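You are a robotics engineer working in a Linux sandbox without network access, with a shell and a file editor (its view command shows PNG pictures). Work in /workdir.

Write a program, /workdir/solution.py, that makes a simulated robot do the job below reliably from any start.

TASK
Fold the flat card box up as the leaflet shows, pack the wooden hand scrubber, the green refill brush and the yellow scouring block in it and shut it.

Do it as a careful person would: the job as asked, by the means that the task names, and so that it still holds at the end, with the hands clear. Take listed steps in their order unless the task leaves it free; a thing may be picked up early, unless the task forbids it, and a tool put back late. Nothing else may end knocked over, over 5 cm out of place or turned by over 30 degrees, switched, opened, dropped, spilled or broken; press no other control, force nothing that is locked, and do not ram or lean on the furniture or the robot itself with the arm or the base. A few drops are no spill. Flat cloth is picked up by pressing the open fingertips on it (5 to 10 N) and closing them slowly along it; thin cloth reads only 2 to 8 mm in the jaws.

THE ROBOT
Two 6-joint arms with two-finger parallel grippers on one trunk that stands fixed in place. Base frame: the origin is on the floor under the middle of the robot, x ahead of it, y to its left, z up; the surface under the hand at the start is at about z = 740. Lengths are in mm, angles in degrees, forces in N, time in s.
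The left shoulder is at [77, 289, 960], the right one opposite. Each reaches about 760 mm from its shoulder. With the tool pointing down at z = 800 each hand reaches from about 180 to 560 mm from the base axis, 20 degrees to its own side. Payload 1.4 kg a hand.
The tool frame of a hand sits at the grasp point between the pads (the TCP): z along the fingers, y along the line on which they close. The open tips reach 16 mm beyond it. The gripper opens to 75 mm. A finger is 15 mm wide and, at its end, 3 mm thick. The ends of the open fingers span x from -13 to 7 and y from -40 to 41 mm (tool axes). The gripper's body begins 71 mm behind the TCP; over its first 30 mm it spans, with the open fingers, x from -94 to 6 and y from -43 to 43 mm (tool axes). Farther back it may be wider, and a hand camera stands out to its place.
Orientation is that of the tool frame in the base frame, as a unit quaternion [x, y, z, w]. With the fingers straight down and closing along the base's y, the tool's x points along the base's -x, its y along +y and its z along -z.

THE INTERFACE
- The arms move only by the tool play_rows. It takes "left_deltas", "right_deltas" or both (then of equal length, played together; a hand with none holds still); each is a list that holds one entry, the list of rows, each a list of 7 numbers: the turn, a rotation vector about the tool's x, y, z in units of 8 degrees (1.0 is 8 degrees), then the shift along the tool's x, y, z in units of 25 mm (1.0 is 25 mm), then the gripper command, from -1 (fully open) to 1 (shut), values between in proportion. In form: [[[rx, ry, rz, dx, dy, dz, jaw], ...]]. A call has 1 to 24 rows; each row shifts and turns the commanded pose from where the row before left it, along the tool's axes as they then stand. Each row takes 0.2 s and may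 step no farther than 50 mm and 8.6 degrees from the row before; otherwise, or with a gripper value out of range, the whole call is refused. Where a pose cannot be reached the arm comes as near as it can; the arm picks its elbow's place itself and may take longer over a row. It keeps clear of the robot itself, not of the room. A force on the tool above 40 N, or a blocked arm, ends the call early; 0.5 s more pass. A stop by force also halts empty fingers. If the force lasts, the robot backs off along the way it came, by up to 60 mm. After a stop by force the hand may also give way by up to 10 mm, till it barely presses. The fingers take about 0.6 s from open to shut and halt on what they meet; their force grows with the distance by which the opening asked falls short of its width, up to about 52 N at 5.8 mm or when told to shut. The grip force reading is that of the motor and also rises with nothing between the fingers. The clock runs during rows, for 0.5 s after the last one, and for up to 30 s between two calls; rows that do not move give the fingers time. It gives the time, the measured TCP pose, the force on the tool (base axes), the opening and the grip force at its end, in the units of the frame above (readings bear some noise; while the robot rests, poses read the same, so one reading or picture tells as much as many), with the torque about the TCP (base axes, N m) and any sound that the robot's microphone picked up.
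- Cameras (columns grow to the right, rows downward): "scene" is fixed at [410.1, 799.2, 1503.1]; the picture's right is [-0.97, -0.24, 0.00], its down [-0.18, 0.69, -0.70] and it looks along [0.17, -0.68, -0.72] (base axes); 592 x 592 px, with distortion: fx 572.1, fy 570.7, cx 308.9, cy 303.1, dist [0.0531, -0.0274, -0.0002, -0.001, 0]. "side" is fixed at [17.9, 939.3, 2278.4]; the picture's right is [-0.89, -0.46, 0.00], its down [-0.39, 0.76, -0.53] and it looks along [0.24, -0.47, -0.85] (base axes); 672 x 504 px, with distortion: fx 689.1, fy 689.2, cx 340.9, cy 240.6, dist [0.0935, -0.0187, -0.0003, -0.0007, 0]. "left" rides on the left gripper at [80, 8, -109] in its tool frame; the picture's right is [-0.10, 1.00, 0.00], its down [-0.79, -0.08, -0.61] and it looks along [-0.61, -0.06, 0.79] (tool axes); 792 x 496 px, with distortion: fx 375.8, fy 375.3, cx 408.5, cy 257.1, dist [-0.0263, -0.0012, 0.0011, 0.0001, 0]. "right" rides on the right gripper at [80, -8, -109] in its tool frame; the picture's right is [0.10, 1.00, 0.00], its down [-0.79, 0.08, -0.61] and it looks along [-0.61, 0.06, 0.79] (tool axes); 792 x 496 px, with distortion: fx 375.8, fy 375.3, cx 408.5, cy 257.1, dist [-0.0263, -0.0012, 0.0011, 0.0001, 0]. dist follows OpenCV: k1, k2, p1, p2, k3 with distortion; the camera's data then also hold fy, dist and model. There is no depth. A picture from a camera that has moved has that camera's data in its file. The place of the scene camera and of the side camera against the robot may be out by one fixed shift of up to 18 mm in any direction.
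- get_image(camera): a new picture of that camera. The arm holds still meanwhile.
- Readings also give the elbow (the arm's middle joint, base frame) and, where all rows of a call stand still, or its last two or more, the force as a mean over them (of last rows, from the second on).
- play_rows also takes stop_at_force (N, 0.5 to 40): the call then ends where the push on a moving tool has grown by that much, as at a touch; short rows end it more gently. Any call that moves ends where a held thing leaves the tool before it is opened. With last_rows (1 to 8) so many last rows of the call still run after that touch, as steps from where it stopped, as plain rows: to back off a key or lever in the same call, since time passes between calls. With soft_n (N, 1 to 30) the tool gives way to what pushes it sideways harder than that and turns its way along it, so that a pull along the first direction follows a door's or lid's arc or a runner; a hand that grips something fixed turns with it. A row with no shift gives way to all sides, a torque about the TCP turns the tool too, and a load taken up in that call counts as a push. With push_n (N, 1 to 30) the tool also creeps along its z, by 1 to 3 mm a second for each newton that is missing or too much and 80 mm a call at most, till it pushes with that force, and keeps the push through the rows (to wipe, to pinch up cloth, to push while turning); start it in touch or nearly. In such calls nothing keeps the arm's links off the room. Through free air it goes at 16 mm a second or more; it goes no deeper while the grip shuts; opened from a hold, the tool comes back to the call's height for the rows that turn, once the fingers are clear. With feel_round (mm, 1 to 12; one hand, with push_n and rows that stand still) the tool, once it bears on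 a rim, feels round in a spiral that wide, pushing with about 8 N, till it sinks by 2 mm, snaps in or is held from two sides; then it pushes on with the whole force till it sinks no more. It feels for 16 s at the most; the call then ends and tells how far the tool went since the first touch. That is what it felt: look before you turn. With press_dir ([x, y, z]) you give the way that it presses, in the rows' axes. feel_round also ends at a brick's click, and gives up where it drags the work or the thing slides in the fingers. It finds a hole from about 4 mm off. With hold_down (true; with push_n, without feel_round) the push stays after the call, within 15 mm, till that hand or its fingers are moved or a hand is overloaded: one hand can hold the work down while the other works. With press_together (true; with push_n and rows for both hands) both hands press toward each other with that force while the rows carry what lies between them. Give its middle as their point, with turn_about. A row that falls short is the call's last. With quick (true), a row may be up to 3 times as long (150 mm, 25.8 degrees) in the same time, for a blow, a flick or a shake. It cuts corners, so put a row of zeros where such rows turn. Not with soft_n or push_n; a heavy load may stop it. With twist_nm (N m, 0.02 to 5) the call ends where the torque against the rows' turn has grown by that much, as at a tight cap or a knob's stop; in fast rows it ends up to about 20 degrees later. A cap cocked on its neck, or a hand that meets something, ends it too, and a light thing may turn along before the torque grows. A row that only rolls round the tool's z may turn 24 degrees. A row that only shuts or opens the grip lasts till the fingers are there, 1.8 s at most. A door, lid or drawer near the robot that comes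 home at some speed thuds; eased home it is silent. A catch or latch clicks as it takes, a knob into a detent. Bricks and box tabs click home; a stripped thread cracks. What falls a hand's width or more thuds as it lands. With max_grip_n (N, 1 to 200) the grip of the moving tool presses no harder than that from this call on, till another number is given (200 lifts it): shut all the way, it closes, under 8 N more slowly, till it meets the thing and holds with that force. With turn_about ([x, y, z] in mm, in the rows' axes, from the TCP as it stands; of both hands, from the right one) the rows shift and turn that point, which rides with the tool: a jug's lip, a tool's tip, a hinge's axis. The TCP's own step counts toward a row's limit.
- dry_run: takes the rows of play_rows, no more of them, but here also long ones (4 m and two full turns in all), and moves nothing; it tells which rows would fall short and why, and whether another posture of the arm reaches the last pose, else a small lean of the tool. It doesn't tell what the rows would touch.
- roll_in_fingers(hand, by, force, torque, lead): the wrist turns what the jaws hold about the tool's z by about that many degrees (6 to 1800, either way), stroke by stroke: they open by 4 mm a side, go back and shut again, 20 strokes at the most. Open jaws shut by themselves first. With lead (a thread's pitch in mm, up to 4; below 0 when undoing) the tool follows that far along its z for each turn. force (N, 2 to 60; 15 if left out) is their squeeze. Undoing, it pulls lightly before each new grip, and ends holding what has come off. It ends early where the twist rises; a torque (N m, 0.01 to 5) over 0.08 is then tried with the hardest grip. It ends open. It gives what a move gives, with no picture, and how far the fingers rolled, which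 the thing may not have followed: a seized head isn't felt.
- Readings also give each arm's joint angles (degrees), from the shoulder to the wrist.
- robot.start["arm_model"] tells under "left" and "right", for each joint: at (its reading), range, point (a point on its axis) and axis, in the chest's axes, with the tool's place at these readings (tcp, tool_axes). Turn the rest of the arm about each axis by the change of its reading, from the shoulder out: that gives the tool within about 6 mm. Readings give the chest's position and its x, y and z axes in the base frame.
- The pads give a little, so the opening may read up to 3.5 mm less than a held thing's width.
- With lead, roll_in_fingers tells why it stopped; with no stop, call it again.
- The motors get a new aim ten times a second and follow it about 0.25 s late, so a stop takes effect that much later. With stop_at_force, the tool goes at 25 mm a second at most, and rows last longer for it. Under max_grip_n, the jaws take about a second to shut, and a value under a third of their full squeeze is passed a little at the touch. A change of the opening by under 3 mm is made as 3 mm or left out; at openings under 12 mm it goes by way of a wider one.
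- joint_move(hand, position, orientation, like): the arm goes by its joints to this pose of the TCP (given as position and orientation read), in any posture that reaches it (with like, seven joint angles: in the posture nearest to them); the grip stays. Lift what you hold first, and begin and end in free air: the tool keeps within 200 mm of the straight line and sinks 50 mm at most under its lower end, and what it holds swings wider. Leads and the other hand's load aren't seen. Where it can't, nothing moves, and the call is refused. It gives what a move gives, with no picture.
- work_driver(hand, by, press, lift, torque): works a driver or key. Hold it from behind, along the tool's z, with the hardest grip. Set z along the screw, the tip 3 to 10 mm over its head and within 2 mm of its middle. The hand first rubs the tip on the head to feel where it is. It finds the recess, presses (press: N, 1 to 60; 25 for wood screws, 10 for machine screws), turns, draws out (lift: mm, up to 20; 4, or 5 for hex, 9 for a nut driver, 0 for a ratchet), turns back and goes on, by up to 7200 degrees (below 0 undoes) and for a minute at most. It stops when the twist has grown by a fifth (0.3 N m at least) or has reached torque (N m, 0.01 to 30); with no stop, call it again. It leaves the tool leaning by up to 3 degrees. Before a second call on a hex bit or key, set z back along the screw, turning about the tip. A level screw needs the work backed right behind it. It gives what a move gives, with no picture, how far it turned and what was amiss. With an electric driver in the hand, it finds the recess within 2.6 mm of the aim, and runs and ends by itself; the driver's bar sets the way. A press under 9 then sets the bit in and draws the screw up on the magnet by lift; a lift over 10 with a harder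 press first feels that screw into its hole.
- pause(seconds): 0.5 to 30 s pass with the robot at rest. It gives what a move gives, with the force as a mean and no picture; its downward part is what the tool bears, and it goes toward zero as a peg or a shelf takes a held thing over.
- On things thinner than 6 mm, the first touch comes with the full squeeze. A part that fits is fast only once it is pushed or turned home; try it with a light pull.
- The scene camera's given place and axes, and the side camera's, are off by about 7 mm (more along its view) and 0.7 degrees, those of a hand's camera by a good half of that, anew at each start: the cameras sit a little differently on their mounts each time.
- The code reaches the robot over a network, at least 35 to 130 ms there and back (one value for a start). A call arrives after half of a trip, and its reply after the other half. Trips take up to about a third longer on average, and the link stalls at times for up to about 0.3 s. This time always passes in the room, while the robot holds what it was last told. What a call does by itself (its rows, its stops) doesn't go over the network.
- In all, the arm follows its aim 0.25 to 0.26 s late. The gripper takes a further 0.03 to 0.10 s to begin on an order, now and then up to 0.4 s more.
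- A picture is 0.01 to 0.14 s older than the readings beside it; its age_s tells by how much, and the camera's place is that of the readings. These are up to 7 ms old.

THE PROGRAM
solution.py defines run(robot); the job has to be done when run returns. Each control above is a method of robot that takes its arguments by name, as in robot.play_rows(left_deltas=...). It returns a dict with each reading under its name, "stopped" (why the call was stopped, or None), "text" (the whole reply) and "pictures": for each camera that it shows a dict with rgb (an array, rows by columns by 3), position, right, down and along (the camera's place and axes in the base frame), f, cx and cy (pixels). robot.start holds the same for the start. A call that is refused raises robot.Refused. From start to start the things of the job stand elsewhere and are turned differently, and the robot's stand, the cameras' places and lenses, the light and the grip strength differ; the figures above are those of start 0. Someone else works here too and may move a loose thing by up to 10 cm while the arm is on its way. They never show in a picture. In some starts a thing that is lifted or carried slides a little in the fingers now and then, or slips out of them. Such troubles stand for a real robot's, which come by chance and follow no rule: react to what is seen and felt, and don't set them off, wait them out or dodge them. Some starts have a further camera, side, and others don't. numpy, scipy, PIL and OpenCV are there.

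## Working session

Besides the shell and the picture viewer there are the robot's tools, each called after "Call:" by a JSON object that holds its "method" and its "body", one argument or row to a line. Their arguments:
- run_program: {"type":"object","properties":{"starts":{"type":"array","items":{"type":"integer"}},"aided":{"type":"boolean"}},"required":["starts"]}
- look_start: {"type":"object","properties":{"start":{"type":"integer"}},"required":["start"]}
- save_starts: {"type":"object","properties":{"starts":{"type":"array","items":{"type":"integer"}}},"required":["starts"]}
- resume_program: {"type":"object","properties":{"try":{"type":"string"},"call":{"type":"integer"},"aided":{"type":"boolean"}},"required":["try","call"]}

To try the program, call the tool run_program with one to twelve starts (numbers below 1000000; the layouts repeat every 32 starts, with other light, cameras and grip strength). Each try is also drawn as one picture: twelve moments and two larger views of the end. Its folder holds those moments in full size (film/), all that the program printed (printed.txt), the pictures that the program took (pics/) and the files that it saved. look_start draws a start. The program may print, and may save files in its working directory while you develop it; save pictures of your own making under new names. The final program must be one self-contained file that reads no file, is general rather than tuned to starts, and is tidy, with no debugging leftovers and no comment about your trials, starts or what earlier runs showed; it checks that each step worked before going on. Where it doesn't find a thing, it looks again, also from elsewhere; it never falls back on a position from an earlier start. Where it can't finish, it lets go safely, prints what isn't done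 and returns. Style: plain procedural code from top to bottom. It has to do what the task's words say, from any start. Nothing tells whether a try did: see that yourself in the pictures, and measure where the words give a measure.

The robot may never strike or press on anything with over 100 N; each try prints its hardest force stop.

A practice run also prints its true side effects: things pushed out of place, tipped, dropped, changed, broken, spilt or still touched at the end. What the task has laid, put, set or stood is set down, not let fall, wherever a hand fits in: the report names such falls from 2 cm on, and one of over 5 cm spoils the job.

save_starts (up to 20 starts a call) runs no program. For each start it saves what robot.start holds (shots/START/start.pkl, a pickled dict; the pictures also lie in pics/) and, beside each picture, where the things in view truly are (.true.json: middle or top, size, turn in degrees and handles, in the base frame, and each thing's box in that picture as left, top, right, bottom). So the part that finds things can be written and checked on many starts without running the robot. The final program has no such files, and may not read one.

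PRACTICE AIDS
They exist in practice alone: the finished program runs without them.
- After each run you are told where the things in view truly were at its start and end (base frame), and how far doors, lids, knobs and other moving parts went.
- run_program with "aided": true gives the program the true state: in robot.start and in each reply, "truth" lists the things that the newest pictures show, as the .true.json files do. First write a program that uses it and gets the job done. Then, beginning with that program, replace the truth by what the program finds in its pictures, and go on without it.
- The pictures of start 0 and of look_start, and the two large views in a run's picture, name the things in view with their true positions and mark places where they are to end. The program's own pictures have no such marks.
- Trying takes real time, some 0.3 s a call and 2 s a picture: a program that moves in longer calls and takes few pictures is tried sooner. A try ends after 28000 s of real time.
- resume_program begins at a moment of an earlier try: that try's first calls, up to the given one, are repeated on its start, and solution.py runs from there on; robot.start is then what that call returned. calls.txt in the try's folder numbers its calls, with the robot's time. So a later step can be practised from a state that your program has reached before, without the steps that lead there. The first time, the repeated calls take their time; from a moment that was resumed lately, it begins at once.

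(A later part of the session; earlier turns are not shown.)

Call:
{"method": "run_program", "body": {
  "starts": [67,49,63,4,11,15,19,20,22,24,26,27],
  "aided": true
}}

```text
start 67: the program ran to its end; ended at 1729 s after 1019 calls; force stops 0; side effects: none; picture: runs/064_start67/film.png
truly, at the start (base frame, mm): flat card box middle [431.0, 230.0, 741.0], turned -43.0 degrees; wooden hand scrubber middle [357.0, -82.0, 754.0], turned -102.0 degrees; flat card box inside top [432.0, 231.0, 743.0], turned -43.0 degrees; green refill brush middle [438.0, -109.0, 754.0], turned 74.0 degrees; yellow scouring block middle [520.0, -130.0, 754.0], turned -109.0 degrees; flat card box front wall middle [360.0, 155.0, 741.0], turned to -0.0 degrees (shut 90.0, open 0.0); flat card box wall top middle [340.0, 133.0, 741.0], turned to -0.0 degrees (shut 90.0, open 0.0); flat card box inner wall middle [320.0, 111.0, 741.0], turned to 0.0 degrees (shut 90.0, open 0.0); flat card box left front ear middle [271.0, 239.0, 741.0], turned to -0.0 degrees (shut 90.0, open 0.0); flat card box left side middle [341.0, 314.0, 741.0], turned to 0.0 degrees (shut 90.0, open 0.0); grey order tray middle [439.0, -106.0, 746.0], turned -106.0 degrees; flat card box right front ear middle [451.0, 71.0, 741.0], turned to -0.0 degrees (shut 90.0, open 0.0); flat card box right side middle [521.0, 146.0, 741.0], turned to 0.0 degrees (shut 90.0, open 0.0); flat card box back wall middle [501.0, 306.0, 741.0], turned to -0.0 degrees (shut 90.0, open 0.0); flat card box left back ear middle [411.0, 389.0, 741.0], turned to 0.0 degrees (shut 90.0, open 0.0); flat card box right back ear middle [591.0, 221.0, 741.0], turned to 0.0 degrees (shut 90.0, open 0.0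)
truly, at the end (base frame, mm): flat card box middle [394.0, 105.0, 741.0], turned -8.0 degrees; wooden hand scrubber middle [419.0, 84.0, 753.0], turned -9.0 degrees; flat card box inside top [394.0, 107.0, 743.0], turned -8.0 degrees; green refill brush middle [424.0, 147.0, 753.0], turned 146.0 degrees; yellow scouring block middle [354.0, 126.0, 753.0], turned -98.0 degrees; flat card box left back ear middle [337.0, 187.0, 768.0], turned to 89.5 degrees (shut 90.0, open 0.0); flat card box back wall middle [404.0, 182.0, 768.0], turned to 87.8 degrees (shut 90.0, open 0.0); flat card box left lid wing middle [303.0, 123.0, 771.0], turned to 89.1 degrees (shut 90.0, open 0.0); flat card box right back ear middle [470.0, 169.0, 768.0], turned to 89.5 degrees (shut 90.0, open 0.0); flat card box left side middle [298.0, 119.0, 768.0], turned to 90.1 degrees (shut 90.0, open 0.0); flat card box lid middle [395.0, 112.0, 791.0], turned to 94.9 degrees (shut 90.0, open 0.0); tea towel middle [541.0, 682.0, 760.0], its own corners [[654.0, 607.0, 769.0], [654.0, 756.0, 745.0], [440.0, 756.0, 745.0], [432.0, 611.0, 764.0]], 25% lying open; white towel tub middle [543.0, 680.0, 765.0], turned -90.0 degrees
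truly, parts that move: flat card box front wall turns from 90 (shut) to 0 (open) degrees: -0 at the start, -0 to 90.9 on the way, 89.5 at the end; flat card box wall top turns from 90 (shut) to 0 (open) degrees: -0 at the start, -0 to 98 on the way, 80.5 at the end; flat card box inner wall turns from 90 (shut) to 0 (open) degrees: 0 at the start, -0.9 to 104.4 on the way, 98.7 at the end; flat card box left front ear turns from 90 (shut) to 0 (open) degrees: -0 at the start, -41.1 to 159 on the way, 89.6 at the end; flat card box left side turns from 90 (shut) to 0 (open) degrees: 0 at the start, 0 to 150.3 on the way, 90.1 at the end; flat card box right front ear turns from 90 (shut) to 0 (open) degrees: -0 at the start, -53.1 to 163.2 on the way, 89.6 at the end; flat card box right side turns from 90 (shut) to 0 (open) degrees: 0 at the start, 0 to 153.6 on the way, 90.3 at the end; flat card box back wall turns from 90 (shut) to 0 (open) degrees: -0 at the start, -0.5 to 90.5 on the way, 87.8 at the end

start 49: the program ran to its end; ended at 2258 s after 1209 calls; force stops 1, the hardest at 53 N; side effects: none; picture: runs/064_start49/film.png
truly, at the start (base frame, mm): flat card box middle [447.0, 260.0, 741.0], turned -84.0 degrees; wooden hand scrubber middle [618.0, 11.0, 754.0], turned 100.0 degrees; flat card box inside top [448.0, 260.0, 743.0], turned -84.0 degrees; green refill brush middle [533.0, 6.0, 754.0], turned -84.0 degrees; yellow scouring block middle [449.0, -5.0, 754.0], turned 93.0 degrees; flat card box front wall middle [344.0, 250.0, 741.0], turned to -0.0 degrees (shut 90.0, open 0.0); flat card box wall top middle [314.0, 247.0, 741.0], turned to -0.0 degrees (shut 90.0, open 0.0); flat card box inner wall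 middle [285.0, 244.0, 741.0], turned to -0.0 degrees (shut 90.0, open 0.0); flat card box left front ear middle [332.0, 372.0, 741.0], turned to -0.0 degrees (shut 90.0, open 0.0); flat card box left side middle [434.0, 383.0, 741.0], turned to 0.0 degrees (shut 90.0, open 0.0); flat card box right front ear middle [357.0, 127.0, 741.0], turned to -0.0 degrees (shut 90.0, open 0.0); flat card box right side middle [459.0, 137.0, 741.0], turned to 0.0 degrees (shut 90.0, open 0.0); flat card box back wall middle [549.0, 270.0, 741.0], turned to -0.0 degrees (shut 90.0, open 0.0); flat card box left back ear middle [537.0, 393.0, 741.0], turned to 0.0 degrees (shut 90.0, open 0.0); flat card box right back ear middle [561.0, 148.0, 741.0], turned to 0.0 degrees (shut 90.0, open 0.0); flat card box lid middle [647.0, 280.0, 741.0], turned to 0.0 degrees (shut 90.0, open 0.0)
truly, at the end (base frame, mm): flat card box middle [387.0, 105.0, 749.0], turned -4.0 degrees; wooden hand scrubber middle [440.0, 80.0, 763.0], turned -4.0 degrees; flat card box inside top [387.0, 106.0, 750.0], turned -4.0 degrees; green refill brush middle [404.0, 152.0, 757.0], turned 11.0 degrees; yellow scouring block middle [345.0, 119.0, 759.0], turned 85.0 degrees; flat card box lid flap middle [389.0, 181.0, 938.0], turned to 38.0 degrees (shut 90.0, open 0.0); flat card box left lid wing middle [299.0, 194.0, 851.0], turned to 89.6 degrees (shut 90.0, open 0.0); flat card box lid middle [393.0, 207.0, 852.0], turned to 52.0 degrees (shut 90.0, open 0.0); flat card box right lid wing middle [483.0, 180.0, 854.0], turned to 88.4 degrees (shut 90.0, open 0.0); flat card box left back ear middle [325.0, 185.0, 768.0], turned to 88.3 degrees (shut 90.0, open 0.0); flat card box back wall middle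 [393.0, 199.0, 762.0], turned to 50.6 degrees (shut 90.0, open 0.0); flat card box right back ear middle [459.0, 175.0, 771.0], turned to 88.6 degrees (shut 90.0, open 0.0); flat card box left side middle [291.0, 114.0, 774.0], turned to 91.3 degrees (shut 90.0, open 0.0)
truly, parts that move: flat card box front wall turns from 90 (shut) to 0 (open) degrees: -0 at the start, -0 to 90.6 on the way, 89.5 at the end; flat card box wall top turns from 90 (shut) to 0 (open) degrees: -0 at the start, -0 to 98.1 on the way, 84.2 at the end; flat card box inner wall turns from 90 (shut) to 0 (open) degrees: -0 at the start, -0 to 109.3 on the way, 94.9 at the end; flat card box left front ear turns from 90 (shut) to 0 (open) degrees: -0 at the start, -56.5 to 164.8 on the way, 89.6 at the end; flat card box left side turns from 90 (shut) to 0 (open) degrees: 0 at the start, 0 to 154.3 on the way, 91.3 at the end; flat card box right front ear turns from 90 (shut) to 0 (open) degrees: -0 at the start, -57.8 to 164.4 on the way, 89.6 at the end; flat card box right side turns from 90 (shut) to 0 (open) degrees: 0 at the start, 0 to 155 on the way, 90.1 at the end; flat card box back wall turns from 90 (shut) to 0 (open) degrees: -0 at the start, -0.8 to 90.5 on the way, 50.6 at the end

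start 63: the program ran to its end; ended at 1789 s after 1038 calls; force stops 1, the hardest at 58 N; side effects: none; picture: runs/064_start63/film.png
truly, at the start (base frame, mm): flat card box middle [425.0, 184.0, 741.0], turned -54.0 degrees; wooden hand scrubber middle [617.0, -130.0, 754.0], turned 100.0 degrees; flat card box inside top [427.0, 185.0, 743.0], turned -54.0 degrees; green refill brush middle [533.0, -135.0, 754.0], turned -84.0 degrees; yellow scouring block middle [448.0, -146.0, 754.0], turned 93.0 degrees; flat card box front wall middle [342.0, 123.0, 741.0], turned to -0.0 degrees (shut 90.0, open 0.0); flat card box wall top middle [317.0, 106.0, 741.0], turned to -0.0 degrees (shut 90.0, open 0.0); flat card box left front ear middle [270.0, 224.0, 741.0], turned to -0.0 degrees (shut 90.0, open 0.0); flat card box left side middle [353.0, 284.0, 741.0], turned to 0.0 degrees (shut 90.0, open 0.0); flat card box inner wall middle [294.0, 89.0, 741.0], turned to -0.0 degrees (shut 90.0, open 0.0); flat card box back wall middle [509.0, 244.0, 741.0], turned to -0.0 degrees (shut 90.0, open 0.0); flat card box right front ear middle [414.0, 24.0, 741.0], turned to -0.0 degrees (shut 90.0, open 0.0); flat card box right side middle [498.0, 84.0, 741.0], turned to 0.0 degrees (shut 90.0, open 0.0); flat card box left back ear middle [436.0, 344.0, 741.0], turned to 0.0 degrees (shut 90.0, open 0.0); flat card box right back ear middle [581.0, 144.0, 741.0], turned to 0.0 degrees (shut 90.0, open 0.0); flat card box lid middle [589.0, 302.0, 741.0], turned to 0.0 degrees (shut 90.0, open 0.0)
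truly, at the end (base frame, mm): flat card box middle [392.0, 58.0, 741.0], turned -5.0 degrees; wooden hand scrubber middle [426.0, 38.0, 753.0], turned -5.0 degrees; flat card box inside top [392.0, 60.0, 743.0], turned -5.0 degrees; green refill brush middle [424.0, 88.0, 753.0], turned -102.0 degrees; yellow scouring block middle [353.0, 74.0, 753.0], turned 85.0 degrees; flat card box lid flap middle [407.0, 224.0, 932.0], turned to 37.1 degrees (shut 90.0, open 0.0); flat card box left lid wing middle [307.0, 192.0, 856.0], turned to 77.1 degrees (shut 90.0, open 0.0); flat card box lid middle [405.0, 200.0, 845.0], turned to 20.7 degrees (shut 90.0, open 0.0); flat card box right lid wing middle [495.0, 174.0, 856.0], turned to 89.9 degrees (shut 90.0, open 0.0); flat card box left back ear middle [331.0, 138.0, 769.0], turned to 88.2 degrees (shut 90.0, open 0.0); flat card box back wall middle [401.0, 153.0, 761.0], turned to 45.6 degrees (shut 90.0, open 0.0); flat card box right back ear middle [466.0, 125.0, 768.0], turned to 90.1 degrees (shut 90.0, open 0.0); flat card box left side middle [295.0, 67.0, 768.0], turned to 88.6 degrees (shut 90.0, open 0.0)
truly, parts that move: flat card box front wall turns from 90 (shut) to 0 (open) degrees: -0 at the start, -0 to 90.9 on the way, 89.6 at the end; flat card box wall top turns from 90 (shut) to 0 (open) degrees: -0 at the start, -0 to 99 on the way, 80.4 at the end; flat card box left front ear turns from 90 (shut) to 0 (open) degrees: -0 at the start, -27.9 to 159.8 on the way, 89.9 at the end; flat card box left side turns from 90 (shut) to 0 (open) degrees: 0 at the start, 0 to 147 on the way, 88.6 at the end; flat card box inner wall turns from 90 (shut) to 0 (open) degrees: -0 at the start, -1.8 to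 110 on the way, 98.7 at the end; flat card box back wall turns from 90 (shut) to 0 (open) degrees: -0 at the start, -0.7 to 91.1 on the way, 45.6 at the end; flat card box right front ear turns from 90 (shut) to 0 (open) degrees: -0 at the start, -16.8 to 161.1 on the way, 89.6 at the end; flat card box right side turns from 90 (shut) to 0 (open) degrees: 0 at the start, 0 to 142.4 on the way, 89.6 at the end

start 4: the program ran to its end; ended at 1432 s after 840 calls; force stops 0; side effects: none; picture: runs/064_start4/film.png
truly, at the start (base frame, mm): flat card box middle [416.0, 210.0, 741.0], turned -59.0 degrees; wooden hand scrubber middle [518.0, -73.0, 754.0], turned 140.0 degrees; flat card box inside top [418.0, 211.0, 743.0], turned -59.0 degrees; green refill brush middle [457.0, -132.0, 754.0], turned -44.0 degrees; yellow scouring block middle [400.0, -195.0, 754.0], turned 133.0 degrees; flat card box front wall middle [328.0, 157.0, 741.0], turned to -0.0 degrees (shut 90.0, open 0.0); flat card box wall top middle [302.0, 141.0, 741.0], turned to -0.0 degrees (shut 90.0, open 0.0); flat card box inner wall middle [277.0, 126.0, 741.0], turned to -0.0 degrees (shut 90.0, open 0.0); flat card box left front ear middle [265.0, 263.0, 741.0], turned to -0.0 degrees (shut 90.0, open 0.0); flat card box left side middle [353.0, 315.0, 741.0], turned to 0.0 degrees (shut 90.0, open 0.0); flat card box right front ear middle [391.0, 52.0, 741.0], turned to -0.0 degrees (shut 90.0, open 0.0); flat card box right side middle [479.0, 104.0, 741.0], turned to 0.0 degrees (shut 90.0, open 0.0); flat card box back wall middle [505.0, 263.0, 741.0], turned to -0.0 degrees (shut 90.0, open 0.0); flat card box left back ear middle [441.0,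 368.0, 741.0], turned to 0.0 degrees (shut 90.0, open 0.0); flat card box right back ear middle [567.0, 157.0, 741.0], turned to 0.0 degrees (shut 90.0, open 0.0); flat card box lid middle [589.0, 313.0, 741.0], turned to 0.0 degrees (shut 90.0, open 0.0)
truly, at the end (base frame, mm): flat card box middle [302.0, 206.0, 787.0], turned -107.0 degrees; wooden hand scrubber middle [518.0, -73.0, 754.0], turned 140.0 degrees; flat card box inside top [304.0, 205.0, 787.0], turned -107.0 degrees; green refill brush middle [457.0, -132.0, 754.0], turned -44.0 degrees; yellow scouring block middle [400.0, -195.0, 754.0], turned 133.0 degrees; flat card box left front ear middle [280.0, 283.0, 851.0], turned to 89.6 degrees (shut 90.0, open 0.0); flat card box left side middle [345.0, 293.0, 808.0], turned to 90.8 degrees (shut 90.0, open 0.0); flat card box wall top middle [276.0, 214.0, 873.0], turned to 80.7 degrees (shut 90.0, open 0.0); flat card box front wall middle [258.0, 219.0, 853.0], turned to 89.5 degrees (shut 90.0, open 0.0); flat card box inner wall middle [264.0, 218.0, 850.0], turned to 98.4 degrees (shut 90.0, open 0.0); flat card box left back ear middle [394.0, 248.0, 764.0], turned to 87.0 degrees (shut 90.0, open 0.0); flat card box right front ear middle [241.0, 154.0, 851.0], turned to 89.6 degrees (shut 90.0, open 0.0); flat card box left lid wing middle [511.0, 239.0, 762.0], turned to 86.9 degrees (shut 90.0, open 0.0); flat card box back wall middle [387.0, 180.0, 741.0], turned to 36.0 degrees (shut 90.0, open 0.0); flat card box right side middle [289.0, 109.0, 808.0], turned to 90.1 degrees (shut 90.0, open 0.0); tea towel middle [541.0, 682.0, 760.0], its own corners [[654.0, 607.0, 769.0], [654.0, 756.0, 745.0], [440.0, 756.0, 745.0], [432.0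, 611.0, 764.0]], 25% lying open
truly, parts that move: flat card box front wall turns from 90 (shut) to 0 (open) degrees: -0 at the start, -1 to 90.5 on the way, 89.5 at the end; flat card box wall top turns from 90 (shut) to 0 (open) degrees: -0 at the start, -0 to 98.6 on the way, 80.7 at the end; flat card box inner wall turns from 90 (shut) to 0 (open) degrees: -0 at the start, -1.4 to 109.2 on the way, 98.4 at the end; flat card box left front ear turns from 90 (shut) to 0 (open) degrees: -0 at the start, -43.7 to 160.2 on the way, 89.6 at the end; flat card box left side turns from 90 (shut) to 0 (open) degrees: 0 at the start, 0 to 150.8 on the way, 90.8 at the end; flat card box right front ear turns from 90 (shut) to 0 (open) degrees: -0 at the start, -33.8 to 158.3 on the way, 89.6 at the end; flat card box right side turns from 90 (shut) to 0 (open) degrees: 0 at the start, 0 to 148.2 on the way, 90.1 at the end; flat card box back wall turns from 90 (shut) to 0 (open) degrees: -0 at the start, -1.2 to 88.8 on the way, 36 at the end

start 11: the program ran to its end; ended at 1745 s after 1000 calls; force stops 0; side effects: none; picture: runs/064_start11/film.png
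truly, at the start (base frame, mm): flat card box middle [502.0, 122.0, 741.0], turned 19.0 degrees; wooden hand scrubber middle [596.0, -323.0, 754.0], turned 45.0 degrees; flat card box inside top [502.0, 124.0, 743.0], turned 19.0 degrees; green refill brush middle [543.0, -257.0, 754.0], turned -139.0 degrees; yellow scouring block middle [485.0, -194.0, 754.0], turned 38.0 degrees; flat card box left side middle [385.0, 83.0, 741.0], turned to 0.0 degrees (shut 90.0, open 0.0); flat card box left back ear middle [353.0, 180.0, 741.0], turned to 0.0 degrees (shut 90.0, open 0.0); flat card box left front ear middle [418.0, -14.0, 741.0], turned to -0.0 degrees (shut 90.0, open 0.0); flat card box left lid wing middle [331.0, 280.0, 741.0], turned to 0.0 degrees (shut 90.0, open 0.0); flat card box back wall middle [469.0, 220.0, 741.0], turned to -0.0 degrees (shut 90.0, open 0.0); flat card box front wall middle [535.0, 24.0, 741.0], turned to -0.0 degrees (shut 90.0, open 0.0); flat card box wall top middle [545.0, -4.0, 741.0], turned to -0.0 degrees (shut 90.0, open 0.0); flat card box lid middle [438.0, 313.0, 741.0], turned to 0.0 degrees (shut 90.0, open 0.0); flat card box inner wall middle [554.0, -32.0, 741.0], turned to 0.0 degrees (shut 90.0, open 0.0); flat card box right side middle [619.0, 161.0, 741.0], turned to 0.0 degrees (shut 90.0, open 0.0); flat card box right back ear middle [586.0, 259.0, 741.0], turned to 0.0 degrees (shut 90.0, open 0.0)
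truly, at the end (base frame, mm): flat card box middle [394.0, 114.0, 741.0], turned -7.0 degrees; wooden hand scrubber middle [425.0, 88.0, 753.0], turned -6.0 degrees; flat card box inside top [394.0, 115.0, 743.0], turned -7.0 degrees; green refill brush middle [424.0, 142.0, 753.0], turned -35.0 degrees; yellow scouring block middle [350.0, 125.0, 753.0], turned 84.0 degrees; flat card box left back ear middle [336.0, 194.0, 768.0], turned to 89.5 degrees (shut 90.0, open 0.0); flat card box back wall middle [403.0, 191.0, 768.0], turned to 87.6 degrees (shut 90.0, open 0.0); flat card box right back ear middle [469.0, 179.0, 768.0], turned to 89.5 degrees (shut 90.0, open 0.0); flat card box left lid wing middle [303.0, 128.0, 774.0], turned to 91.6 degrees (shut 90.0, open 0.0); flat card box lid middle [395.0, 121.0, 794.0], turned to 92.9 degrees (shut 90.0, open 0.0); flat card box left side middle [298.0, 125.0, 768.0], turned to 90.5 degrees (shut 90.0, open 0.0); grey order tray middle [545.0, -250.0, 746.0], turned 40.0 degrees; tea towel middle [591.0, 582.0, 760.0], its own corners [[704.0, 507.0, 769.0], [704.0, 656.0, 745.0], [490.0, 656.0, 745.0], [482.0, 511.0, 764.0]], 25% lying open; white towel tub middle [593.0, 580.0, 765.0], turned -90.0 degrees; flat card box right lid wing middle [485.0, 107.0, 774.0], turned to 91.3 degrees (shut 90.0, open 0.0)
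truly, parts that move: flat card box left side turns from 90 (shut) to 0 (open) degrees: 0 at the start, 0 to 146.9 on the way, 90.5 at the end; flat card box left back ear turns from 90 (shut) to 0 (open) degrees: 0 at the start, -27.9 to 162.2 on the way, 89.5 at the end; flat card box left front ear turns from 90 (shut) to 0 (open) degrees: -0 at the start, -27.9 to 161 on the way, 89.6 at the end; flat card box left lid wing turns from 90 (shut) to 0 (open) degrees: 0 at the start, 0 to 171.5 on the way, 91.6 at the end; flat card box back wall turns from 90 (shut) to 0 (open) degrees: -0 at the start, -1.3 to 90.5 on the way, 87.6 at the end; flat card box front wall turns from 90 (shut) to 0 (open) degrees: -0 at the start, -0 to 90.5 on the way, 89.5 at the end; flat card box wall top turns from 90 (shut) to 0 (open) degrees: -0 at the start, -0 to 98.7 on the way, 80.4 at the end; flat card box lid turns from 90 (shut) to 0 (open) degrees: 0 at the start, -0.5 to 92.9 on the way, 92.9 at the end

start 15: the program ran to its end; ended at 1723 s after 1002 calls; force stops 0; side effects: none; picture: runs/064_start15/film.png
truly, at the start (base frame, mm): flat card box middle [376.0, 213.0, 741.0], turned -147.0 degrees; wooden hand scrubber middle [324.0, -268.0, 754.0], turned -58.0 degrees; flat card box inside top [376.0, 212.0, 743.0], turned -147.0 degrees; green refill brush middle [400.0, -230.0, 754.0], turned 118.0 degrees; yellow scouring block middle [474.0, -187.0, 754.0], turned -65.0 degrees; flat card box right back ear middle [327.0, 61.0, 741.0], turned to 0.0 degrees (shut 90.0, open 0.0); flat card box right side middle [272.0, 147.0, 741.0], turned to 0.0 degrees (shut 90.0, open 0.0); flat card box back wall middle [431.0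, 126.0, 741.0], turned to -0.0 degrees (shut 90.0, open 0.0); flat card box right lid wing middle [391.0, -20.0, 741.0], turned to 0.0 degrees (shut 90.0, open 0.0); flat card box right front ear middle [217.0, 233.0, 741.0], turned to -0.0 degrees (shut 90.0, open 0.0); flat card box lid middle [484.0, 44.0, 741.0], turned to 0.0 degrees (shut 90.0, open 0.0); flat card box front wall middle [320.0, 300.0, 741.0], turned to -0.0 degrees (shut 90.0, open 0.0); flat card box wall top middle [304.0, 325.0, 741.0], turned to -0.0 degrees (shut 90.0, open 0.0); flat card box left back ear middle [534.0, 193.0, 741.0], turned to 0.0 degrees (shut 90.0, open 0.0); flat card box left side middle [479.0, 280.0, 741.0], turned to 0.0 degrees (shut 90.0, open 0.0); flat card box inner wall middle [288.0, 350.0, 741.0], turned to 0.0 degrees (shut 90.0, open 0.0)
truly, at the end (base frame, mm): flat card box middle [380.0, 111.0, 741.0], turned -7.0 degrees; wooden hand scrubber middle [408.0, 88.0, 753.0], turned -6.0 degrees; flat card box inside top [381.0, 113.0, 743.0], turned -7.0 degrees; green refill brush middle [413.0, 145.0, 753.0], turned 79.0 degrees; flat card box left back ear middle [324.0, 192.0, 767.0], turned to 89.5 degrees (shut 90.0, open 0.0); flat card box back wall middle [390.0, 188.0, 768.0], turned to 87.8 degrees (shut 90.0, open 0.0); grey order tray middle [412.0, -219.0, 746.0], turned -62.0 degrees; tea towel middle [541.0, 632.0, 760.0], its own corners [[654.0, 557.0, 769.0], [654.0, 706.0, 745.0], [440.0, 706.0, 745.0], [432.0, 561.0, 764.0]], 25% lying open; flat card box right back ear middle [457.0, 175.0, 768.0], turned to 89.5 degrees (shut 90.0, open 0.0); white towel tub middle [543.0, 630.0, 765.0], turned -90.0 degrees; flat card box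 left lid wing middle [291.0, 127.0, 771.0], turned to 94.4 degrees (shut 90.0, open 0.0); flat card box lid middle [381.0, 118.0, 791.0], turned to 94.8 degrees (shut 90.0, open 0.0); flat card box left side middle [285.0, 123.0, 768.0], turned to 91.3 degrees (shut 90.0, open 0.0)
truly, parts that move: flat card box right back ear turns from 90 (shut) to 0 (open) degrees: 0 at the start, -69 to 166.3 on the way, 89.5 at the end; flat card box right side turns from 90 (shut) to 0 (open) degrees: 0 at the start, 0 to 158.1 on the way, 89.7 at the end; flat card box back wall turns from 90 (shut) to 0 (open) degrees: -0 at the start, -1.9 to 90.5 on the way, 87.8 at the end; flat card box right lid wing turns from 90 (shut) to 0 (open) degrees: 0 at the start, 0 to 164.1 on the way, 89 at the end; flat card box right front ear turns from 90 (shut) to 0 (open) degrees: -0 at the start, -69.1 to 162.7 on the way, 89.6 at the end; flat card box lid turns from 90 (shut) to 0 (open) degrees: 0 at the start, -0.7 to 94.8 on the way, 94.8 at the end; flat card box front wall turns from 90 (shut) to 0 (open) degrees: -0 at the start, -0 to 90.5 on the way, 89.5 at the end; flat card box wall top turns from 90 (shut) to 0 (open) degrees: -0 at the start, -0 to 98.6 on the way, 80.8 at the end

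start 19: the program ran to its end; ended at 2128 s after 1188 calls; force stops 2, the hardest at 40 N; side effects: none; picture: runs/064_start19/film.png
truly, at the start (base frame, mm): flat card box middle [402.0, 225.0, 741.0], turned -24.0 degrees; wooden hand scrubber middle [345.0, -85.0, 754.0], turned -163.0 degrees; flat card box inside top [403.0, 226.0, 743.0], turned -24.0 degrees; green refill brush middle [362.0, -168.0, 754.0], turned 13.0 degrees; yellow scouring block middle [384.0, -250.0, 754.0], turned -170.0 degrees; grey order tray middle [365.0, -168.0, 746.0], turned -167.0 degrees; flat card box inner wall middle [336.0, 76.0, 741.0], turned to 0.0 degrees (shut 90.0, open 0.0); flat card box left front ear middle [248.0, 181.0, 741.0], turned to -0.0 degrees (shut 90.0, open 0.0); flat card box wall top middle [348.0, 103.0, 741.0], turned to -0.0 degrees (shut 90.0, open 0.0); flat card box front wall middle [360.0, 130.0, 741.0], turned to -0.0 degrees (shut 90.0, open 0.0); flat card box left side middle [290.0, 275.0, 741.0], turned to 0.0 degrees (shut 90.0, open 0.0); flat card box right front ear middle [473.0, 81.0, 741.0], turned to -0.0 degrees (shut 90.0, open 0.0); flat card box right side middle [515.0, 174.0, 741.0], turned to 0.0 degrees (shut 90.0, open 0.0); flat card box left back ear middle [332.0, 368.0, 741.0], turned to 0.0 degrees (shut 90.0, open 0.0); flat card box back wall middle [444.0, 319.0, 741.0], turned to -0.0 degrees (shut 90.0, open 0.0); flat card box right back ear middle [556.0, 268.0, 741.0], turned to 0.0 degrees (shut 90.0, open 0.0)
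truly, at the end (base frame, mm): flat card box middle [391.0, 106.0, 741.0], turned -6.0 degrees; wooden hand scrubber middle [416.0, 82.0, 753.0], turned 173.0 degrees; flat card box inside top [391.0, 108.0, 743.0], turned -6.0 degrees; green refill brush middle [420.0, 137.0, 753.0], turned 63.0 degrees; yellow scouring block middle [352.0, 118.0, 753.0], turned -96.0 degrees; flat card box left back ear middle [333.0, 187.0, 768.0], turned to 89.5 degrees (shut 90.0, open 0.0); flat card box back wall middle [400.0, 183.0, 768.0], turned to 87.8 degrees (shut 90.0, open 0.0); grey order tray middle [383.0, -169.0, 746.0], turned -167.0 degrees; flat card box right back ear middle [466.0, 172.0, 767.0], turned to 89.5 degrees (shut 90.0, open 0.0); flat card box left lid wing middle [300.0, 121.0, 771.0], turned to 88.6 degrees (shut 90.0, open 0.0); flat card box lid middle [392.0, 113.0, 791.0], turned to 94.9 degrees (shut 90.0, open 0.0); flat card box left side middle [296.0, 117.0, 768.0], turned to 90.7 degrees (shut 90.0, open 0.0); tea towel middle [541.0, 682.0, 760.0], its own corners [[654.0, 607.0, 769.0], [654.0, 756.0, 745.0], [440.0, 756.0, 745.0], [432.0, 611.0, 764.0]], 25% lying open; white towel tub middle [543.0, 680.0, 765.0], turned -90.0 degrees
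truly, parts that move: flat card box inner wall turns from 90 (shut) to 0 (open) degrees: 0 at the start, 0 to 106.7 on the way, 98.6 at the end; flat card box left front ear turns from 90 (shut) to 0 (open) degrees: -0 at the start, -47.2 to 156.1 on the way, 89.6 at the end; flat card box wall top turns from 90 (shut) to 0 (open) degrees: -0 at the start, -0 to 98.8 on the way, 80.6 at the end; flat card box front wall turns from 90 (shut) to 0 (open) degrees: -0 at the start, -0 to 90.5 on the way, 89.6 at the end; flat card box left side turns from 90 (shut) to 0 (open) degrees: 0 at the start, 0 to 151.7 on the way, 90.7 at the end; flat card box right front ear turns from 90 (shut) to 0 (open) degrees: -0 at the start, -59.6 to 164.2 on the way, 89.6 at the end; flat card box right side turns from 90 (shut) to 0 (open) degrees: 0 at the start, 0 to 155.3 on the way, 91.1 at the end; flat card box left back ear turns from 90 (shut) to 0 (open) degrees: 0 at the start, -47.2 to 161.9 on the way, 89.5 at the end

start 20: the program ran to its end; ended at 422 s after 202 calls; force stops 0; side effects: none; picture: runs/064_start20/film.png
truly, at the start (base frame, mm): flat card box middle [424.0, 79.0, 741.0], turned 26.0 degrees; wooden hand scrubber middle [305.0, -216.0, 754.0], turned -101.0 degrees; flat card box inside top [424.0, 81.0, 743.0], turned 26.0 degrees; green refill brush middle [386.0, -241.0, 754.0], turned 75.0 degrees; yellow scouring block middle [469.0, -260.0, 754.0], turned -108.0 degrees; flat card box left side middle [313.0, 26.0, 741.0], turned to 0.0 degrees (shut 90.0, open 0.0); flat card box left back ear middle [269.0, 118.0, 741.0], turned to 0.0 degrees (shut 90.0, open 0.0); grey order tray middle [387.0, -238.0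, 746.0], turned -105.0 degrees; flat card box left front ear middle [358.0, -67.0, 741.0], turned to -0.0 degrees (shut 90.0, open 0.0); flat card box back wall middle [380.0, 172.0, 741.0], turned to -0.0 degrees (shut 90.0, open 0.0); flat card box left lid wing middle [235.0, 215.0, 741.0], turned to 0.0 degrees (shut 90.0, open 0.0); flat card box front wall middle [469.0, -14.0, 741.0], turned to -0.0 degrees (shut 90.0, open 0.0); flat card box lid middle [337.0, 260.0, 741.0], turned to 0.0 degrees (shut 90.0, open 0.0); flat card box wall top middle [482.0, -41.0, 741.0], turned to -0.0 degrees (shut 90.0, open 0.0); flat card box inner wall middle [495.0, -67.0, 741.0], turned to 0.0 degrees (shut 90.0, open 0.0); flat card box right side middle [535.0, 132.0, 741.0], turned to 0.0 degrees (shut 90.0, open 0.0)
truly, at the end (base frame, mm): flat card box middle [478.0, -102.0, 752.0], turned -1.0 degrees; wooden hand scrubber middle [305.0, -216.0, 754.0], turned -101.0 degrees; flat card box inside top [478.0, -100.0, 753.0], turned -1.0 degrees; green refill brush middle [386.0, -241.0, 754.0], turned 75.0 degrees; yellow scouring block middle [469.0, -260.0, 754.0], turned -108.0 degrees; tea towel middle [491.0, 532.0, 760.0], its own corners [[604.0, 457.0, 769.0], [604.0, 606.0, 745.0], [390.0, 606.0, 745.0], [382.0, 461.0, 764.0]], 25% lying open; white towel tub middle [493.0, 530.0, 765.0], turned -90.0 degrees; flat card box left front ear middle [370.0, -197.0, 789.0], turned to -13.7 degrees (shut 90.0, open 0.0); flat card box inner wall middle [474.0, -263.0, 771.0], turned to -0.3 degrees (shut 90.0, open 0.0); grey order tray middle [387.0, -238.0, 746.0], turned -105.0 degrees; flat card box wall top middle [475.0, -234.0, 767.0], turned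 to -0.4 degrees (shut 90.0, open 0.0); flat card box front wall middle [476.0, -204.0, 764.0], turned to 0.9 degrees (shut 90.0, open 0.0); flat card box lid flap middle [485.0, 192.0, 753.0], turned to 1.4 degrees (shut 90.0, open 0.0); flat card box left side middle [379.0, -96.0, 779.0], turned to 83.5 degrees (shut 90.0, open 0.0); flat card box left lid wing middle [370.0, 105.0, 750.0], turned to -0.0 degrees (shut 90.0, open 0.0)
truly, parts that move: flat card box left side turns from 90 (shut) to 0 (open) degrees: 0 at the start, 0 to 147.7 on the way, 83.5 at the end; flat card box left back ear turns from 90 (shut) to 0 (open) degrees: 0 at the start, -30.5 to 0 on the way, -13.2 at the end; flat card box left front ear turns from 90 (shut) to 0 (open) degrees: -0 at the start, -30.6 to -0 on the way, -13.7 at the end; flat card box back wall turns from 90 (shut) to 0 (open) degrees: -0 at the start, -0.2 to 30.5 on the way, 9.3 at the end; flat card box left lid wing turns from 90 (shut) to 0 (open) degrees: 0 at the start, 0 to 0 on the way, -0 at the end; flat card box front wall turns from 90 (shut) to 0 (open) degrees: -0 at the start, -0 to 0.9 on the way, 0.9 at the end; flat card box lid turns from 90 (shut) to 0 (open) degrees: 0 at the start, -0.7 to 13 on the way, -0.7 at the end; flat card box wall top turns from 90 (shut) to 0 (open) degrees: -0 at the start, -0.4 to -0 on the way, -0.4 at the end

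start 22: the program ran to its end; ended at 805 s after 415 calls; force stops 12, the hardest at 53 N; side effects: none; picture: runs/064_start22/film.png
truly, at the start (base frame, mm): flat card box middle [384.0, 117.0, 741.0], turned -15.0 degrees; wooden hand scrubber middle [403.0, -165.0, 754.0], turned -83.0 degrees; flat card box inside top [384.0, 118.0, 743.0], turned -15.0 degrees; green refill brush middle [489.0, -163.0, 754.0], turned 93.0 degrees; yellow scouring block middle [573.0, -155.0, 754.0], turned -90.0 degrees; flat card box left side middle [265.0, 149.0, 741.0], turned to 0.0 degrees (shut 90.0, open 0.0); flat card box left front ear middle [239.0, 49.0, 741.0], turned to -0.0 degrees (shut 90.0, open 0.0); flat card box front wall middle [357.0, 17.0, 741.0], turned to -0.0 degrees (shut 90.0, open 0.0); flat card box left back ear middle [292.0, 247.0, 741.0], turned to 0.0 degrees (shut 90.0, open 0.0); flat card box wall top middle [349.0, -12.0, 741.0], turned to -0.0 degrees (shut 90.0, open 0.0); flat card box back wall middle [411.0, 216.0, 741.0], turned to -0.0 degrees (shut 90.0, open 0.0); flat card box inner wall middle [342.0, -40.0, 741.0], turned to 0.0 degrees (shut 90.0, open 0.0); flat card box right side middle [503.0, 85.0, 741.0], turned to 0.0 degrees (shut 90.0, open 0.0); flat card box right front ear middle [476.0, -14.0, 741.0], turned to -0.0 degrees (shut 90.0, open 0.0); flat card box left lid wing middle [329.0, 343.0, 741.0], turned to 0.0 degrees (shut 90.0, open 0.0); flat card box lid middle [436.0, 311.0, 741.0], turned to 0.0 degrees (shut 90.0, open 0.0)
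truly, at the end (base frame, mm): flat card box middle [449.0, 126.0, 742.0], turned -14.0 degrees; wooden hand scrubber middle [403.0, -165.0, 754.0], turned -83.0 degrees; flat card box inside top [449.0, 127.0, 743.0], turned -14.0 degrees; green refill brush middle [489.0, -163.0, 754.0], turned 93.0 degrees; yellow scouring block middle [573.0, -155.0, 754.0], turned -90.0 degrees; flat card box left lid wing middle [388.0, 351.0, 742.0], turned to 0.0 degrees (shut 90.0, open 0.0); flat card box left back ear middle [355.0, 254.0, 750.0], turned to 0.0 degrees (shut 90.0, open 0.0); flat card box lid flap middle [518.0, 412.0, 741.0], turned to 0.0 degrees (shut 90.0, open 0.0); flat card box lid middle [496.0, 321.0, 741.0], turned to 0.0 degrees (shut 90.0, open 0.0); flat card box back wall middle [473.0, 226.0, 741.0], turned to -0.0 degrees (shut 90.0, open 0.0); flat card box left side middle [330.0, 154.0, 750.0], turned to 19.4 degrees (shut 90.0, open 0.0); tea towel middle [541.0, 682.0, 760.0], its own corners [[654.0, 607.0, 769.0], [654.0, 756.0, 745.0], [440.0, 756.0, 745.0], [432.0, 611.0, 764.0]], 25% lying open; white towel tub middle [543.0, 680.0, 765.0], turned -90.0 degrees; flat card box right lid wing middle [606.0, 298.0, 742.0], turned to 0.0 degrees (shut 90.0, open 0.0); grey order tray middle [488.0, -160.0, 746.0], turned -87.0 degrees
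truly, parts that move: flat card box left side turns from 90 (shut) to 0 (open) degrees: 0 at the start, 0 to 26.1 on the way, 19.4 at the end; flat card box left front ear turns from 90 (shut) to 0 (open) degrees: -0 at the start, -0 to -0 on the way, 0 at the end; flat card box front wall turns from 90 (shut) to 0 (open) degrees: -0 at the start, -0 to 0.1 on the way, 0.1 at the end; flat card box left back ear turns from 90 (shut) to 0 (open) degrees: 0 at the start, 0 to 0 on the way, 0 at the end; flat card box wall top turns from 90 (shut) to 0 (open) degrees: -0 at the start, -0 to -0 on the way, -0 at the end; flat card box back wall turns from 90 (shut) to 0 (open) degrees: -0 at the start, -0 to -0 on the way, -0 at the end; flat card box inner wall turns from 90 (shut) to 0 (open) degrees: 0 at the start, 0 to 0 on the way, -0 at the end; flat card box right side turns from 90 (shut) to 0 (open) degrees: 0 at the start, 0 to 0 on the way, 0 at the end

start 24: the program ran to its end; ended at 1654 s after 946 calls; force stops 8, the hardest at 60 N; side effects: none; picture: runs/064_start24/film.png
truly, at the start (base frame, mm): flat card box middle [391.0, 246.0, 741.0], turned -77.0 degrees; wooden hand scrubber middle [596.0, -163.0, 754.0], turned 81.0 degrees; flat card box inside top [393.0, 246.0, 743.0], turned -77.0 degrees; green refill brush middle [514.0, -141.0, 754.0], turned -103.0 degrees; yellow scouring block middle [430.0, -124.0, 754.0], turned 74.0 degrees; flat card box right side middle [420.0, 126.0, 741.0], turned to 0.0 degrees (shut 90.0, open 0.0); flat card box front wall middle [291.0, 222.0, 741.0], turned to -0.0 degrees (shut 90.0, open 0.0); flat card box right front ear middle [320.0, 102.0, 741.0], turned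 to -0.0 degrees (shut 90.0, open 0.0); flat card box wall top middle [262.0, 215.0, 741.0], turned to -0.0 degrees (shut 90.0, open 0.0); flat card box back wall middle [492.0, 269.0, 741.0], turned to -0.0 degrees (shut 90.0, open 0.0); flat card box inner wall middle [233.0, 208.0, 741.0], turned to -0.0 degrees (shut 90.0, open 0.0); flat card box right back ear middle [520.0, 150.0, 741.0], turned to 0.0 degrees (shut 90.0, open 0.0); flat card box left side middle [363.0, 366.0, 741.0], turned to 0.0 degrees (shut 90.0, open 0.0); flat card box left front ear middle [263.0, 342.0, 741.0], turned to -0.0 degrees (shut 90.0, open 0.0); flat card box left back ear middle [463.0, 389.0, 741.0], turned to 0.0 degrees (shut 90.0, open 0.0); flat card box lid middle [587.0, 292.0, 741.0], turned to 0.0 degrees (shut 90.0, open 0.0)
truly, at the end (base frame, mm): flat card box middle [318.0, 133.0, 786.0], turned -100.0 degrees; wooden hand scrubber middle [596.0, -163.0, 754.0], turned 81.0 degrees; flat card box inside top [321.0, 133.0, 786.0], turned -100.0 degrees; green refill brush middle [514.0, -141.0, 754.0], turned -103.0 degrees; yellow scouring block middle [430.0, -124.0, 754.0], turned 74.0 degrees; flat card box left front ear middle [286.0, 207.0, 850.0], turned to 89.6 degrees (shut 90.0, open 0.0); flat card box left side middle [350.0, 225.0, 808.0], turned to 90.4 degrees (shut 90.0, open 0.0); flat card box wall top middle [290.0, 138.0, 873.0], turned to 80.6 degrees (shut 90.0, open 0.0); flat card box front wall middle [272.0, 141.0, 853.0], turned to 89.5 degrees (shut 90.0, open 0.0); flat card box inner wall middle [279.0, 140.0, 850.0], turned to 98.5 degrees (shut 90.0, open 0.0); flat card box left back ear middle [405.0, 186.0, 764.0],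 turned to 86.5 degrees (shut 90.0, open 0.0); flat card box right front ear middle [263.0, 74.0, 851.0], turned to 89.6 degrees (shut 90.0, open 0.0); flat card box left lid wing middle [525.0, 210.0, 748.0], turned to 18.5 degrees (shut 90.0, open 0.0); tea towel middle [541.0, 682.0, 760.0], its own corners [[654.0, 607.0, 769.0], [654.0, 756.0, 745.0], [440.0, 756.0, 745.0], [432.0, 611.0, 764.0]], 25% lying open; white towel tub middle [543.0, 680.0, 765.0], turned -90.0 degrees; flat card box back wall middle [406.0, 118.0, 741.0], turned to 35.8 degrees (shut 90.0, open 0.0)
truly, parts that move: flat card box right side turns from 90 (shut) to 0 (open) degrees: 0 at the start, 0 to 148.6 on the way, 89.7 at the end; flat card box front wall turns from 90 (shut) to 0 (open) degrees: -0 at the start, -0 to 90.5 on the way, 89.5 at the end; flat card box right front ear turns from 90 (shut) to 0 (open) degrees: -0 at the start, -33.2 to 158.9 on the way, 89.6 at the end; flat card box wall top turns from 90 (shut) to 0 (open) degrees: -0 at the start, -0 to 97.7 on the way, 80.6 at the end; flat card box back wall turns from 90 (shut) to 0 (open) degrees: -0 at the start, -1.3 to 90.5 on the way, 35.8 at the end; flat card box inner wall turns from 90 (shut) to 0 (open) degrees: -0 at the start, -0 to 109.7 on the way, 98.5 at the end; flat card box right back ear turns from 90 (shut) to 0 (open) degrees: 0 at the start, -33.1 to 164 on the way, 86.9 at the end; flat card box left side turns from 90 (shut) to 0 (open) degrees: 0 at the start, 0 to 147.7 on the way, 90.4 at the end

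start 26: the program ran to its end; ended at 1914 s after 1115 calls; force stops 0; side effects: none; picture: runs/064_start26/film.png
truly, at the start (base frame, mm): flat card box middle [476.0, 72.0, 741.0], turned 17.0 degrees; wooden hand scrubber middle [387.0, -176.0, 754.0], turned 151.0 degrees; flat card box inside top [476.0, 73.0, 743.0], turned 17.0 degrees; green refill brush middle [339.0, -245.0, 754.0], turned -33.0 degrees; yellow scouring block middle [295.0, -318.0, 754.0], turned 144.0 degrees; flat card box left side middle [358.0, 36.0, 741.0], turned to 0.0 degrees (shut 90.0, open 0.0); flat card box left back ear middle [329.0, 134.0, 741.0], turned to 0.0 degrees (shut 90.0, open 0.0); grey order tray middle [341.0, -247.0, 746.0], turned 147.0 degrees; flat card box left front ear middle [388.0, -62.0, 741.0], turned to -0.0 degrees (shut 90.0, open 0.0); flat card box left lid wing middle [310.0, 235.0, 741.0], turned to 0.0 degrees (shut 90.0, open 0.0); flat card box back wall middle [446.0, 171.0, 741.0], turned to -0.0 degrees (shut 90.0, open 0.0); flat card box lid middle [418.0, 264.0, 741.0], turned to 0.0 degrees (shut 90.0, open 0.0); flat card box front wall middle [506.0, -27.0, 741.0], turned to -0.0 degrees (shut 90.0, open 0.0); flat card box wall top middle [515.0, -56.0, 741.0], turned to -0.0 degrees (shut 90.0, open 0.0); flat card box inner wall middle [523.0, -84.0, 741.0], turned to 0.0 degrees (shut 90.0, open 0.0); flat card box lid flap middle [391.0, 354.0, 741.0], turned to 0.0 degrees (shut 90.0, open 0.0)
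truly, at the end (base frame, mm): flat card box middle [390.0, 118.0, 741.0], turned -6.0 degrees; wooden hand scrubber middle [422.0, 93.0, 753.0], turned 175.0 degrees; flat card box inside top [390.0, 119.0, 743.0], turned -6.0 degrees; yellow scouring block middle [348.0, 139.0, 753.0], turned -96.0 degrees; flat card box left back ear middle [331.0, 198.0, 768.0], turned to 89.5 degrees (shut 90.0, open 0.0); grey order tray middle [349.0, -236.0, 746.0], turned 147.0 degrees; flat card box back wall middle [398.0, 195.0, 768.0], turned to 87.8 degrees (shut 90.0, open 0.0); tea towel middle [541.0, 582.0, 760.0], its own corners [[654.0, 507.0, 769.0], [654.0, 656.0, 745.0], [440.0, 656.0, 745.0], [432.0, 511.0, 764.0]], 25% lying open; white towel tub middle [543.0, 580.0, 765.0], turned -90.0 degrees; flat card box right back ear middle [464.0, 184.0, 768.0], turned to 89.5 degrees (shut 90.0, open 0.0); flat card box left lid wing middle [299.0, 132.0, 771.0], turned to 89.9 degrees (shut 90.0, open 0.0); flat card box lid middle [390.0, 125.0, 791.0], turned to 94.9 degrees (shut 90.0, open 0.0); flat card box left side middle [294.0, 128.0, 768.0], turned to 90.6 degrees (shut 90.0, open 0.0); flat card box right lid wing middle [482.0, 113.0, 771.0], turned to 88.1 degrees (shut 90.0, open 0.0)
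truly, parts that move: flat card box left side turns from 90 (shut) to 0 (open) degrees: 0 at the start, 0 to 151.1 on the way, 90.6 at the end; flat card box left back ear turns from 90 (shut) to 0 (open) degrees: 0 at the start, -44.3 to 158.5 on the way, 89.5 at the end; flat card box left front ear turns from 90 (shut) to 0 (open) degrees: -0 at the start, -44.3 to 164.7 on the way, 89.6 at the end; flat card box left lid wing turns from 90 (shut) to 0 (open) degrees: 0 at the start, 0 to 163.9 on the way, 89.9 at the end; flat card box back wall turns from 90 (shut) to 0 (open) degrees: -0 at the start, -1.2 to 90.5 on the way, 87.8 at the end; flat card box lid turns from 90 (shut) to 0 (open) degrees: 0 at the start, -0.7 to 94.9 on the way, 94.9 at the end; flat card box front wall turns from 90 (shut) to 0 (open) degrees: -0 at the start, -0 to 90.5 on the way, 89.6 at the end; flat card box wall top turns from 90 (shut) to 0 (open) degrees: -0 at the start, -0 to 98.7 on the way, 80.1 at the end

start 27: the program ran to its end; ended at 1885 s after 1066 calls; force stops 1, the hardest at 47 N; side effects: none; picture: runs/064_start27/film.png
truly, at the start (base frame, mm): flat card box middle [346.0, 199.0, 741.0], turned -9.0 degrees; wooden hand scrubber middle [404.0, -106.0, 754.0], turned 179.0 degrees; flat card box inside top [346.0, 200.0, 743.0], turned -9.0 degrees; green refill brush middle [395.0, -190.0, 754.0], turned -5.0 degrees; yellow scouring block middle [391.0, -275.0, 754.0], turned 172.0 degrees; flat card box wall top middle [325.0, 67.0, 741.0], turned to -0.0 degrees (shut 90.0, open 0.0); flat card box inner wall middle [321.0, 38.0, 741.0], turned to 0.0 degrees (shut 90.0, open 0.0); flat card box front wall middle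 [330.0, 97.0, 741.0], turned to -0.0 degrees (shut 90.0, open 0.0); flat card box left front ear middle [208.0, 116.0, 741.0], turned to -0.0 degrees (shut 90.0, open 0.0); flat card box left side middle [224.0, 218.0, 741.0], turned to 0.0 degrees (shut 90.0, open 0.0); flat card box right front ear middle [451.0, 78.0, 741.0], turned to -0.0 degrees (shut 90.0, open 0.0); grey order tray middle [398.0, -190.0, 746.0], turned 175.0 degrees; flat card box right side middle [467.0, 180.0, 741.0], turned to 0.0 degrees (shut 90.0, open 0.0); flat card box back wall middle [362.0, 301.0, 741.0], turned to -0.0 degrees (shut 90.0, open 0.0); flat card box left back ear middle [240.0, 319.0, 741.0], turned to 0.0 degrees (shut 90.0, open 0.0); flat card box right back ear middle [483.0, 281.0, 741.0], turned to 0.0 degrees (shut 90.0, open 0.0)
truly, at the end (base frame, mm): flat card box middle [398.0, 110.0, 741.0], turned -7.0 degrees; wooden hand scrubber middle [418.0, 85.0, 753.0], turned 173.0 degrees; flat card box inside top [398.0, 112.0, 743.0], turned -7.0 degrees; green refill brush middle [432.0, 145.0, 753.0], turned 12.0 degrees; yellow scouring block middle [356.0, 126.0, 753.0], turned -97.0 degrees; flat card box left back ear middle [340.0, 191.0, 768.0], turned to 89.5 degrees (shut 90.0, open 0.0); flat card box back wall middle [407.0, 187.0, 768.0], turned to 87.8 degrees (shut 90.0, open 0.0); tea towel middle [491.0, 632.0, 760.0], its own corners [[604.0, 557.0, 769.0], [604.0, 706.0, 745.0], [390.0, 706.0, 745.0], [382.0, 561.0, 764.0]], 25% lying open; white towel tub middle [493.0, 630.0, 765.0], turned -90.0 degrees; grey order tray middle [402.0, -191.0, 746.0], turned 176.0 degrees; flat card box right back ear middle [473.0, 175.0, 768.0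], turned to 89.5 degrees (shut 90.0, open 0.0); flat card box left lid wing middle [306.0, 126.0, 771.0], turned to 88.1 degrees (shut 90.0, open 0.0); flat card box lid middle [399.0, 117.0, 791.0], turned to 94.9 degrees (shut 90.0, open 0.0); flat card box left side middle [302.0, 122.0, 768.0], turned to 90.2 degrees (shut 90.0, open 0.0)
truly, parts that move: flat card box wall top turns from 90 (shut) to 0 (open) degrees: -0 at the start, -0 to 97.7 on the way, 81.9 at the end; flat card box inner wall turns from 90 (shut) to 0 (open) degrees: 0 at the start, -1.5 to 103.2 on the way, 97.2 at the end; flat card box front wall turns from 90 (shut) to 0 (open) degrees: -0 at the start, -0 to 90.5 on the way, 89.5 at the end; flat card box left front ear turns from 90 (shut) to 0 (open) degrees: -0 at the start, -56.4 to 157.2 on the way, 89.6 at the end; flat card box left side turns from 90 (shut) to 0 (open) degrees: 0 at the start, 0 to 154.6 on the way, 90.2 at the end; flat card box right front ear turns from 90 (shut) to 0 (open) degrees: -0 at the start, -53 to 158.4 on the way, 89.6 at the end; flat card box right side turns from 90 (shut) to 0 (open) degrees: 0 at the start, 0 to 153.5 on the way, 90.3 at the end; flat card box back wall turns from 90 (shut) to 0 (open) degrees: -0 at the start, -1.1 to 90.5 on the way, 87.8 at the end
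```

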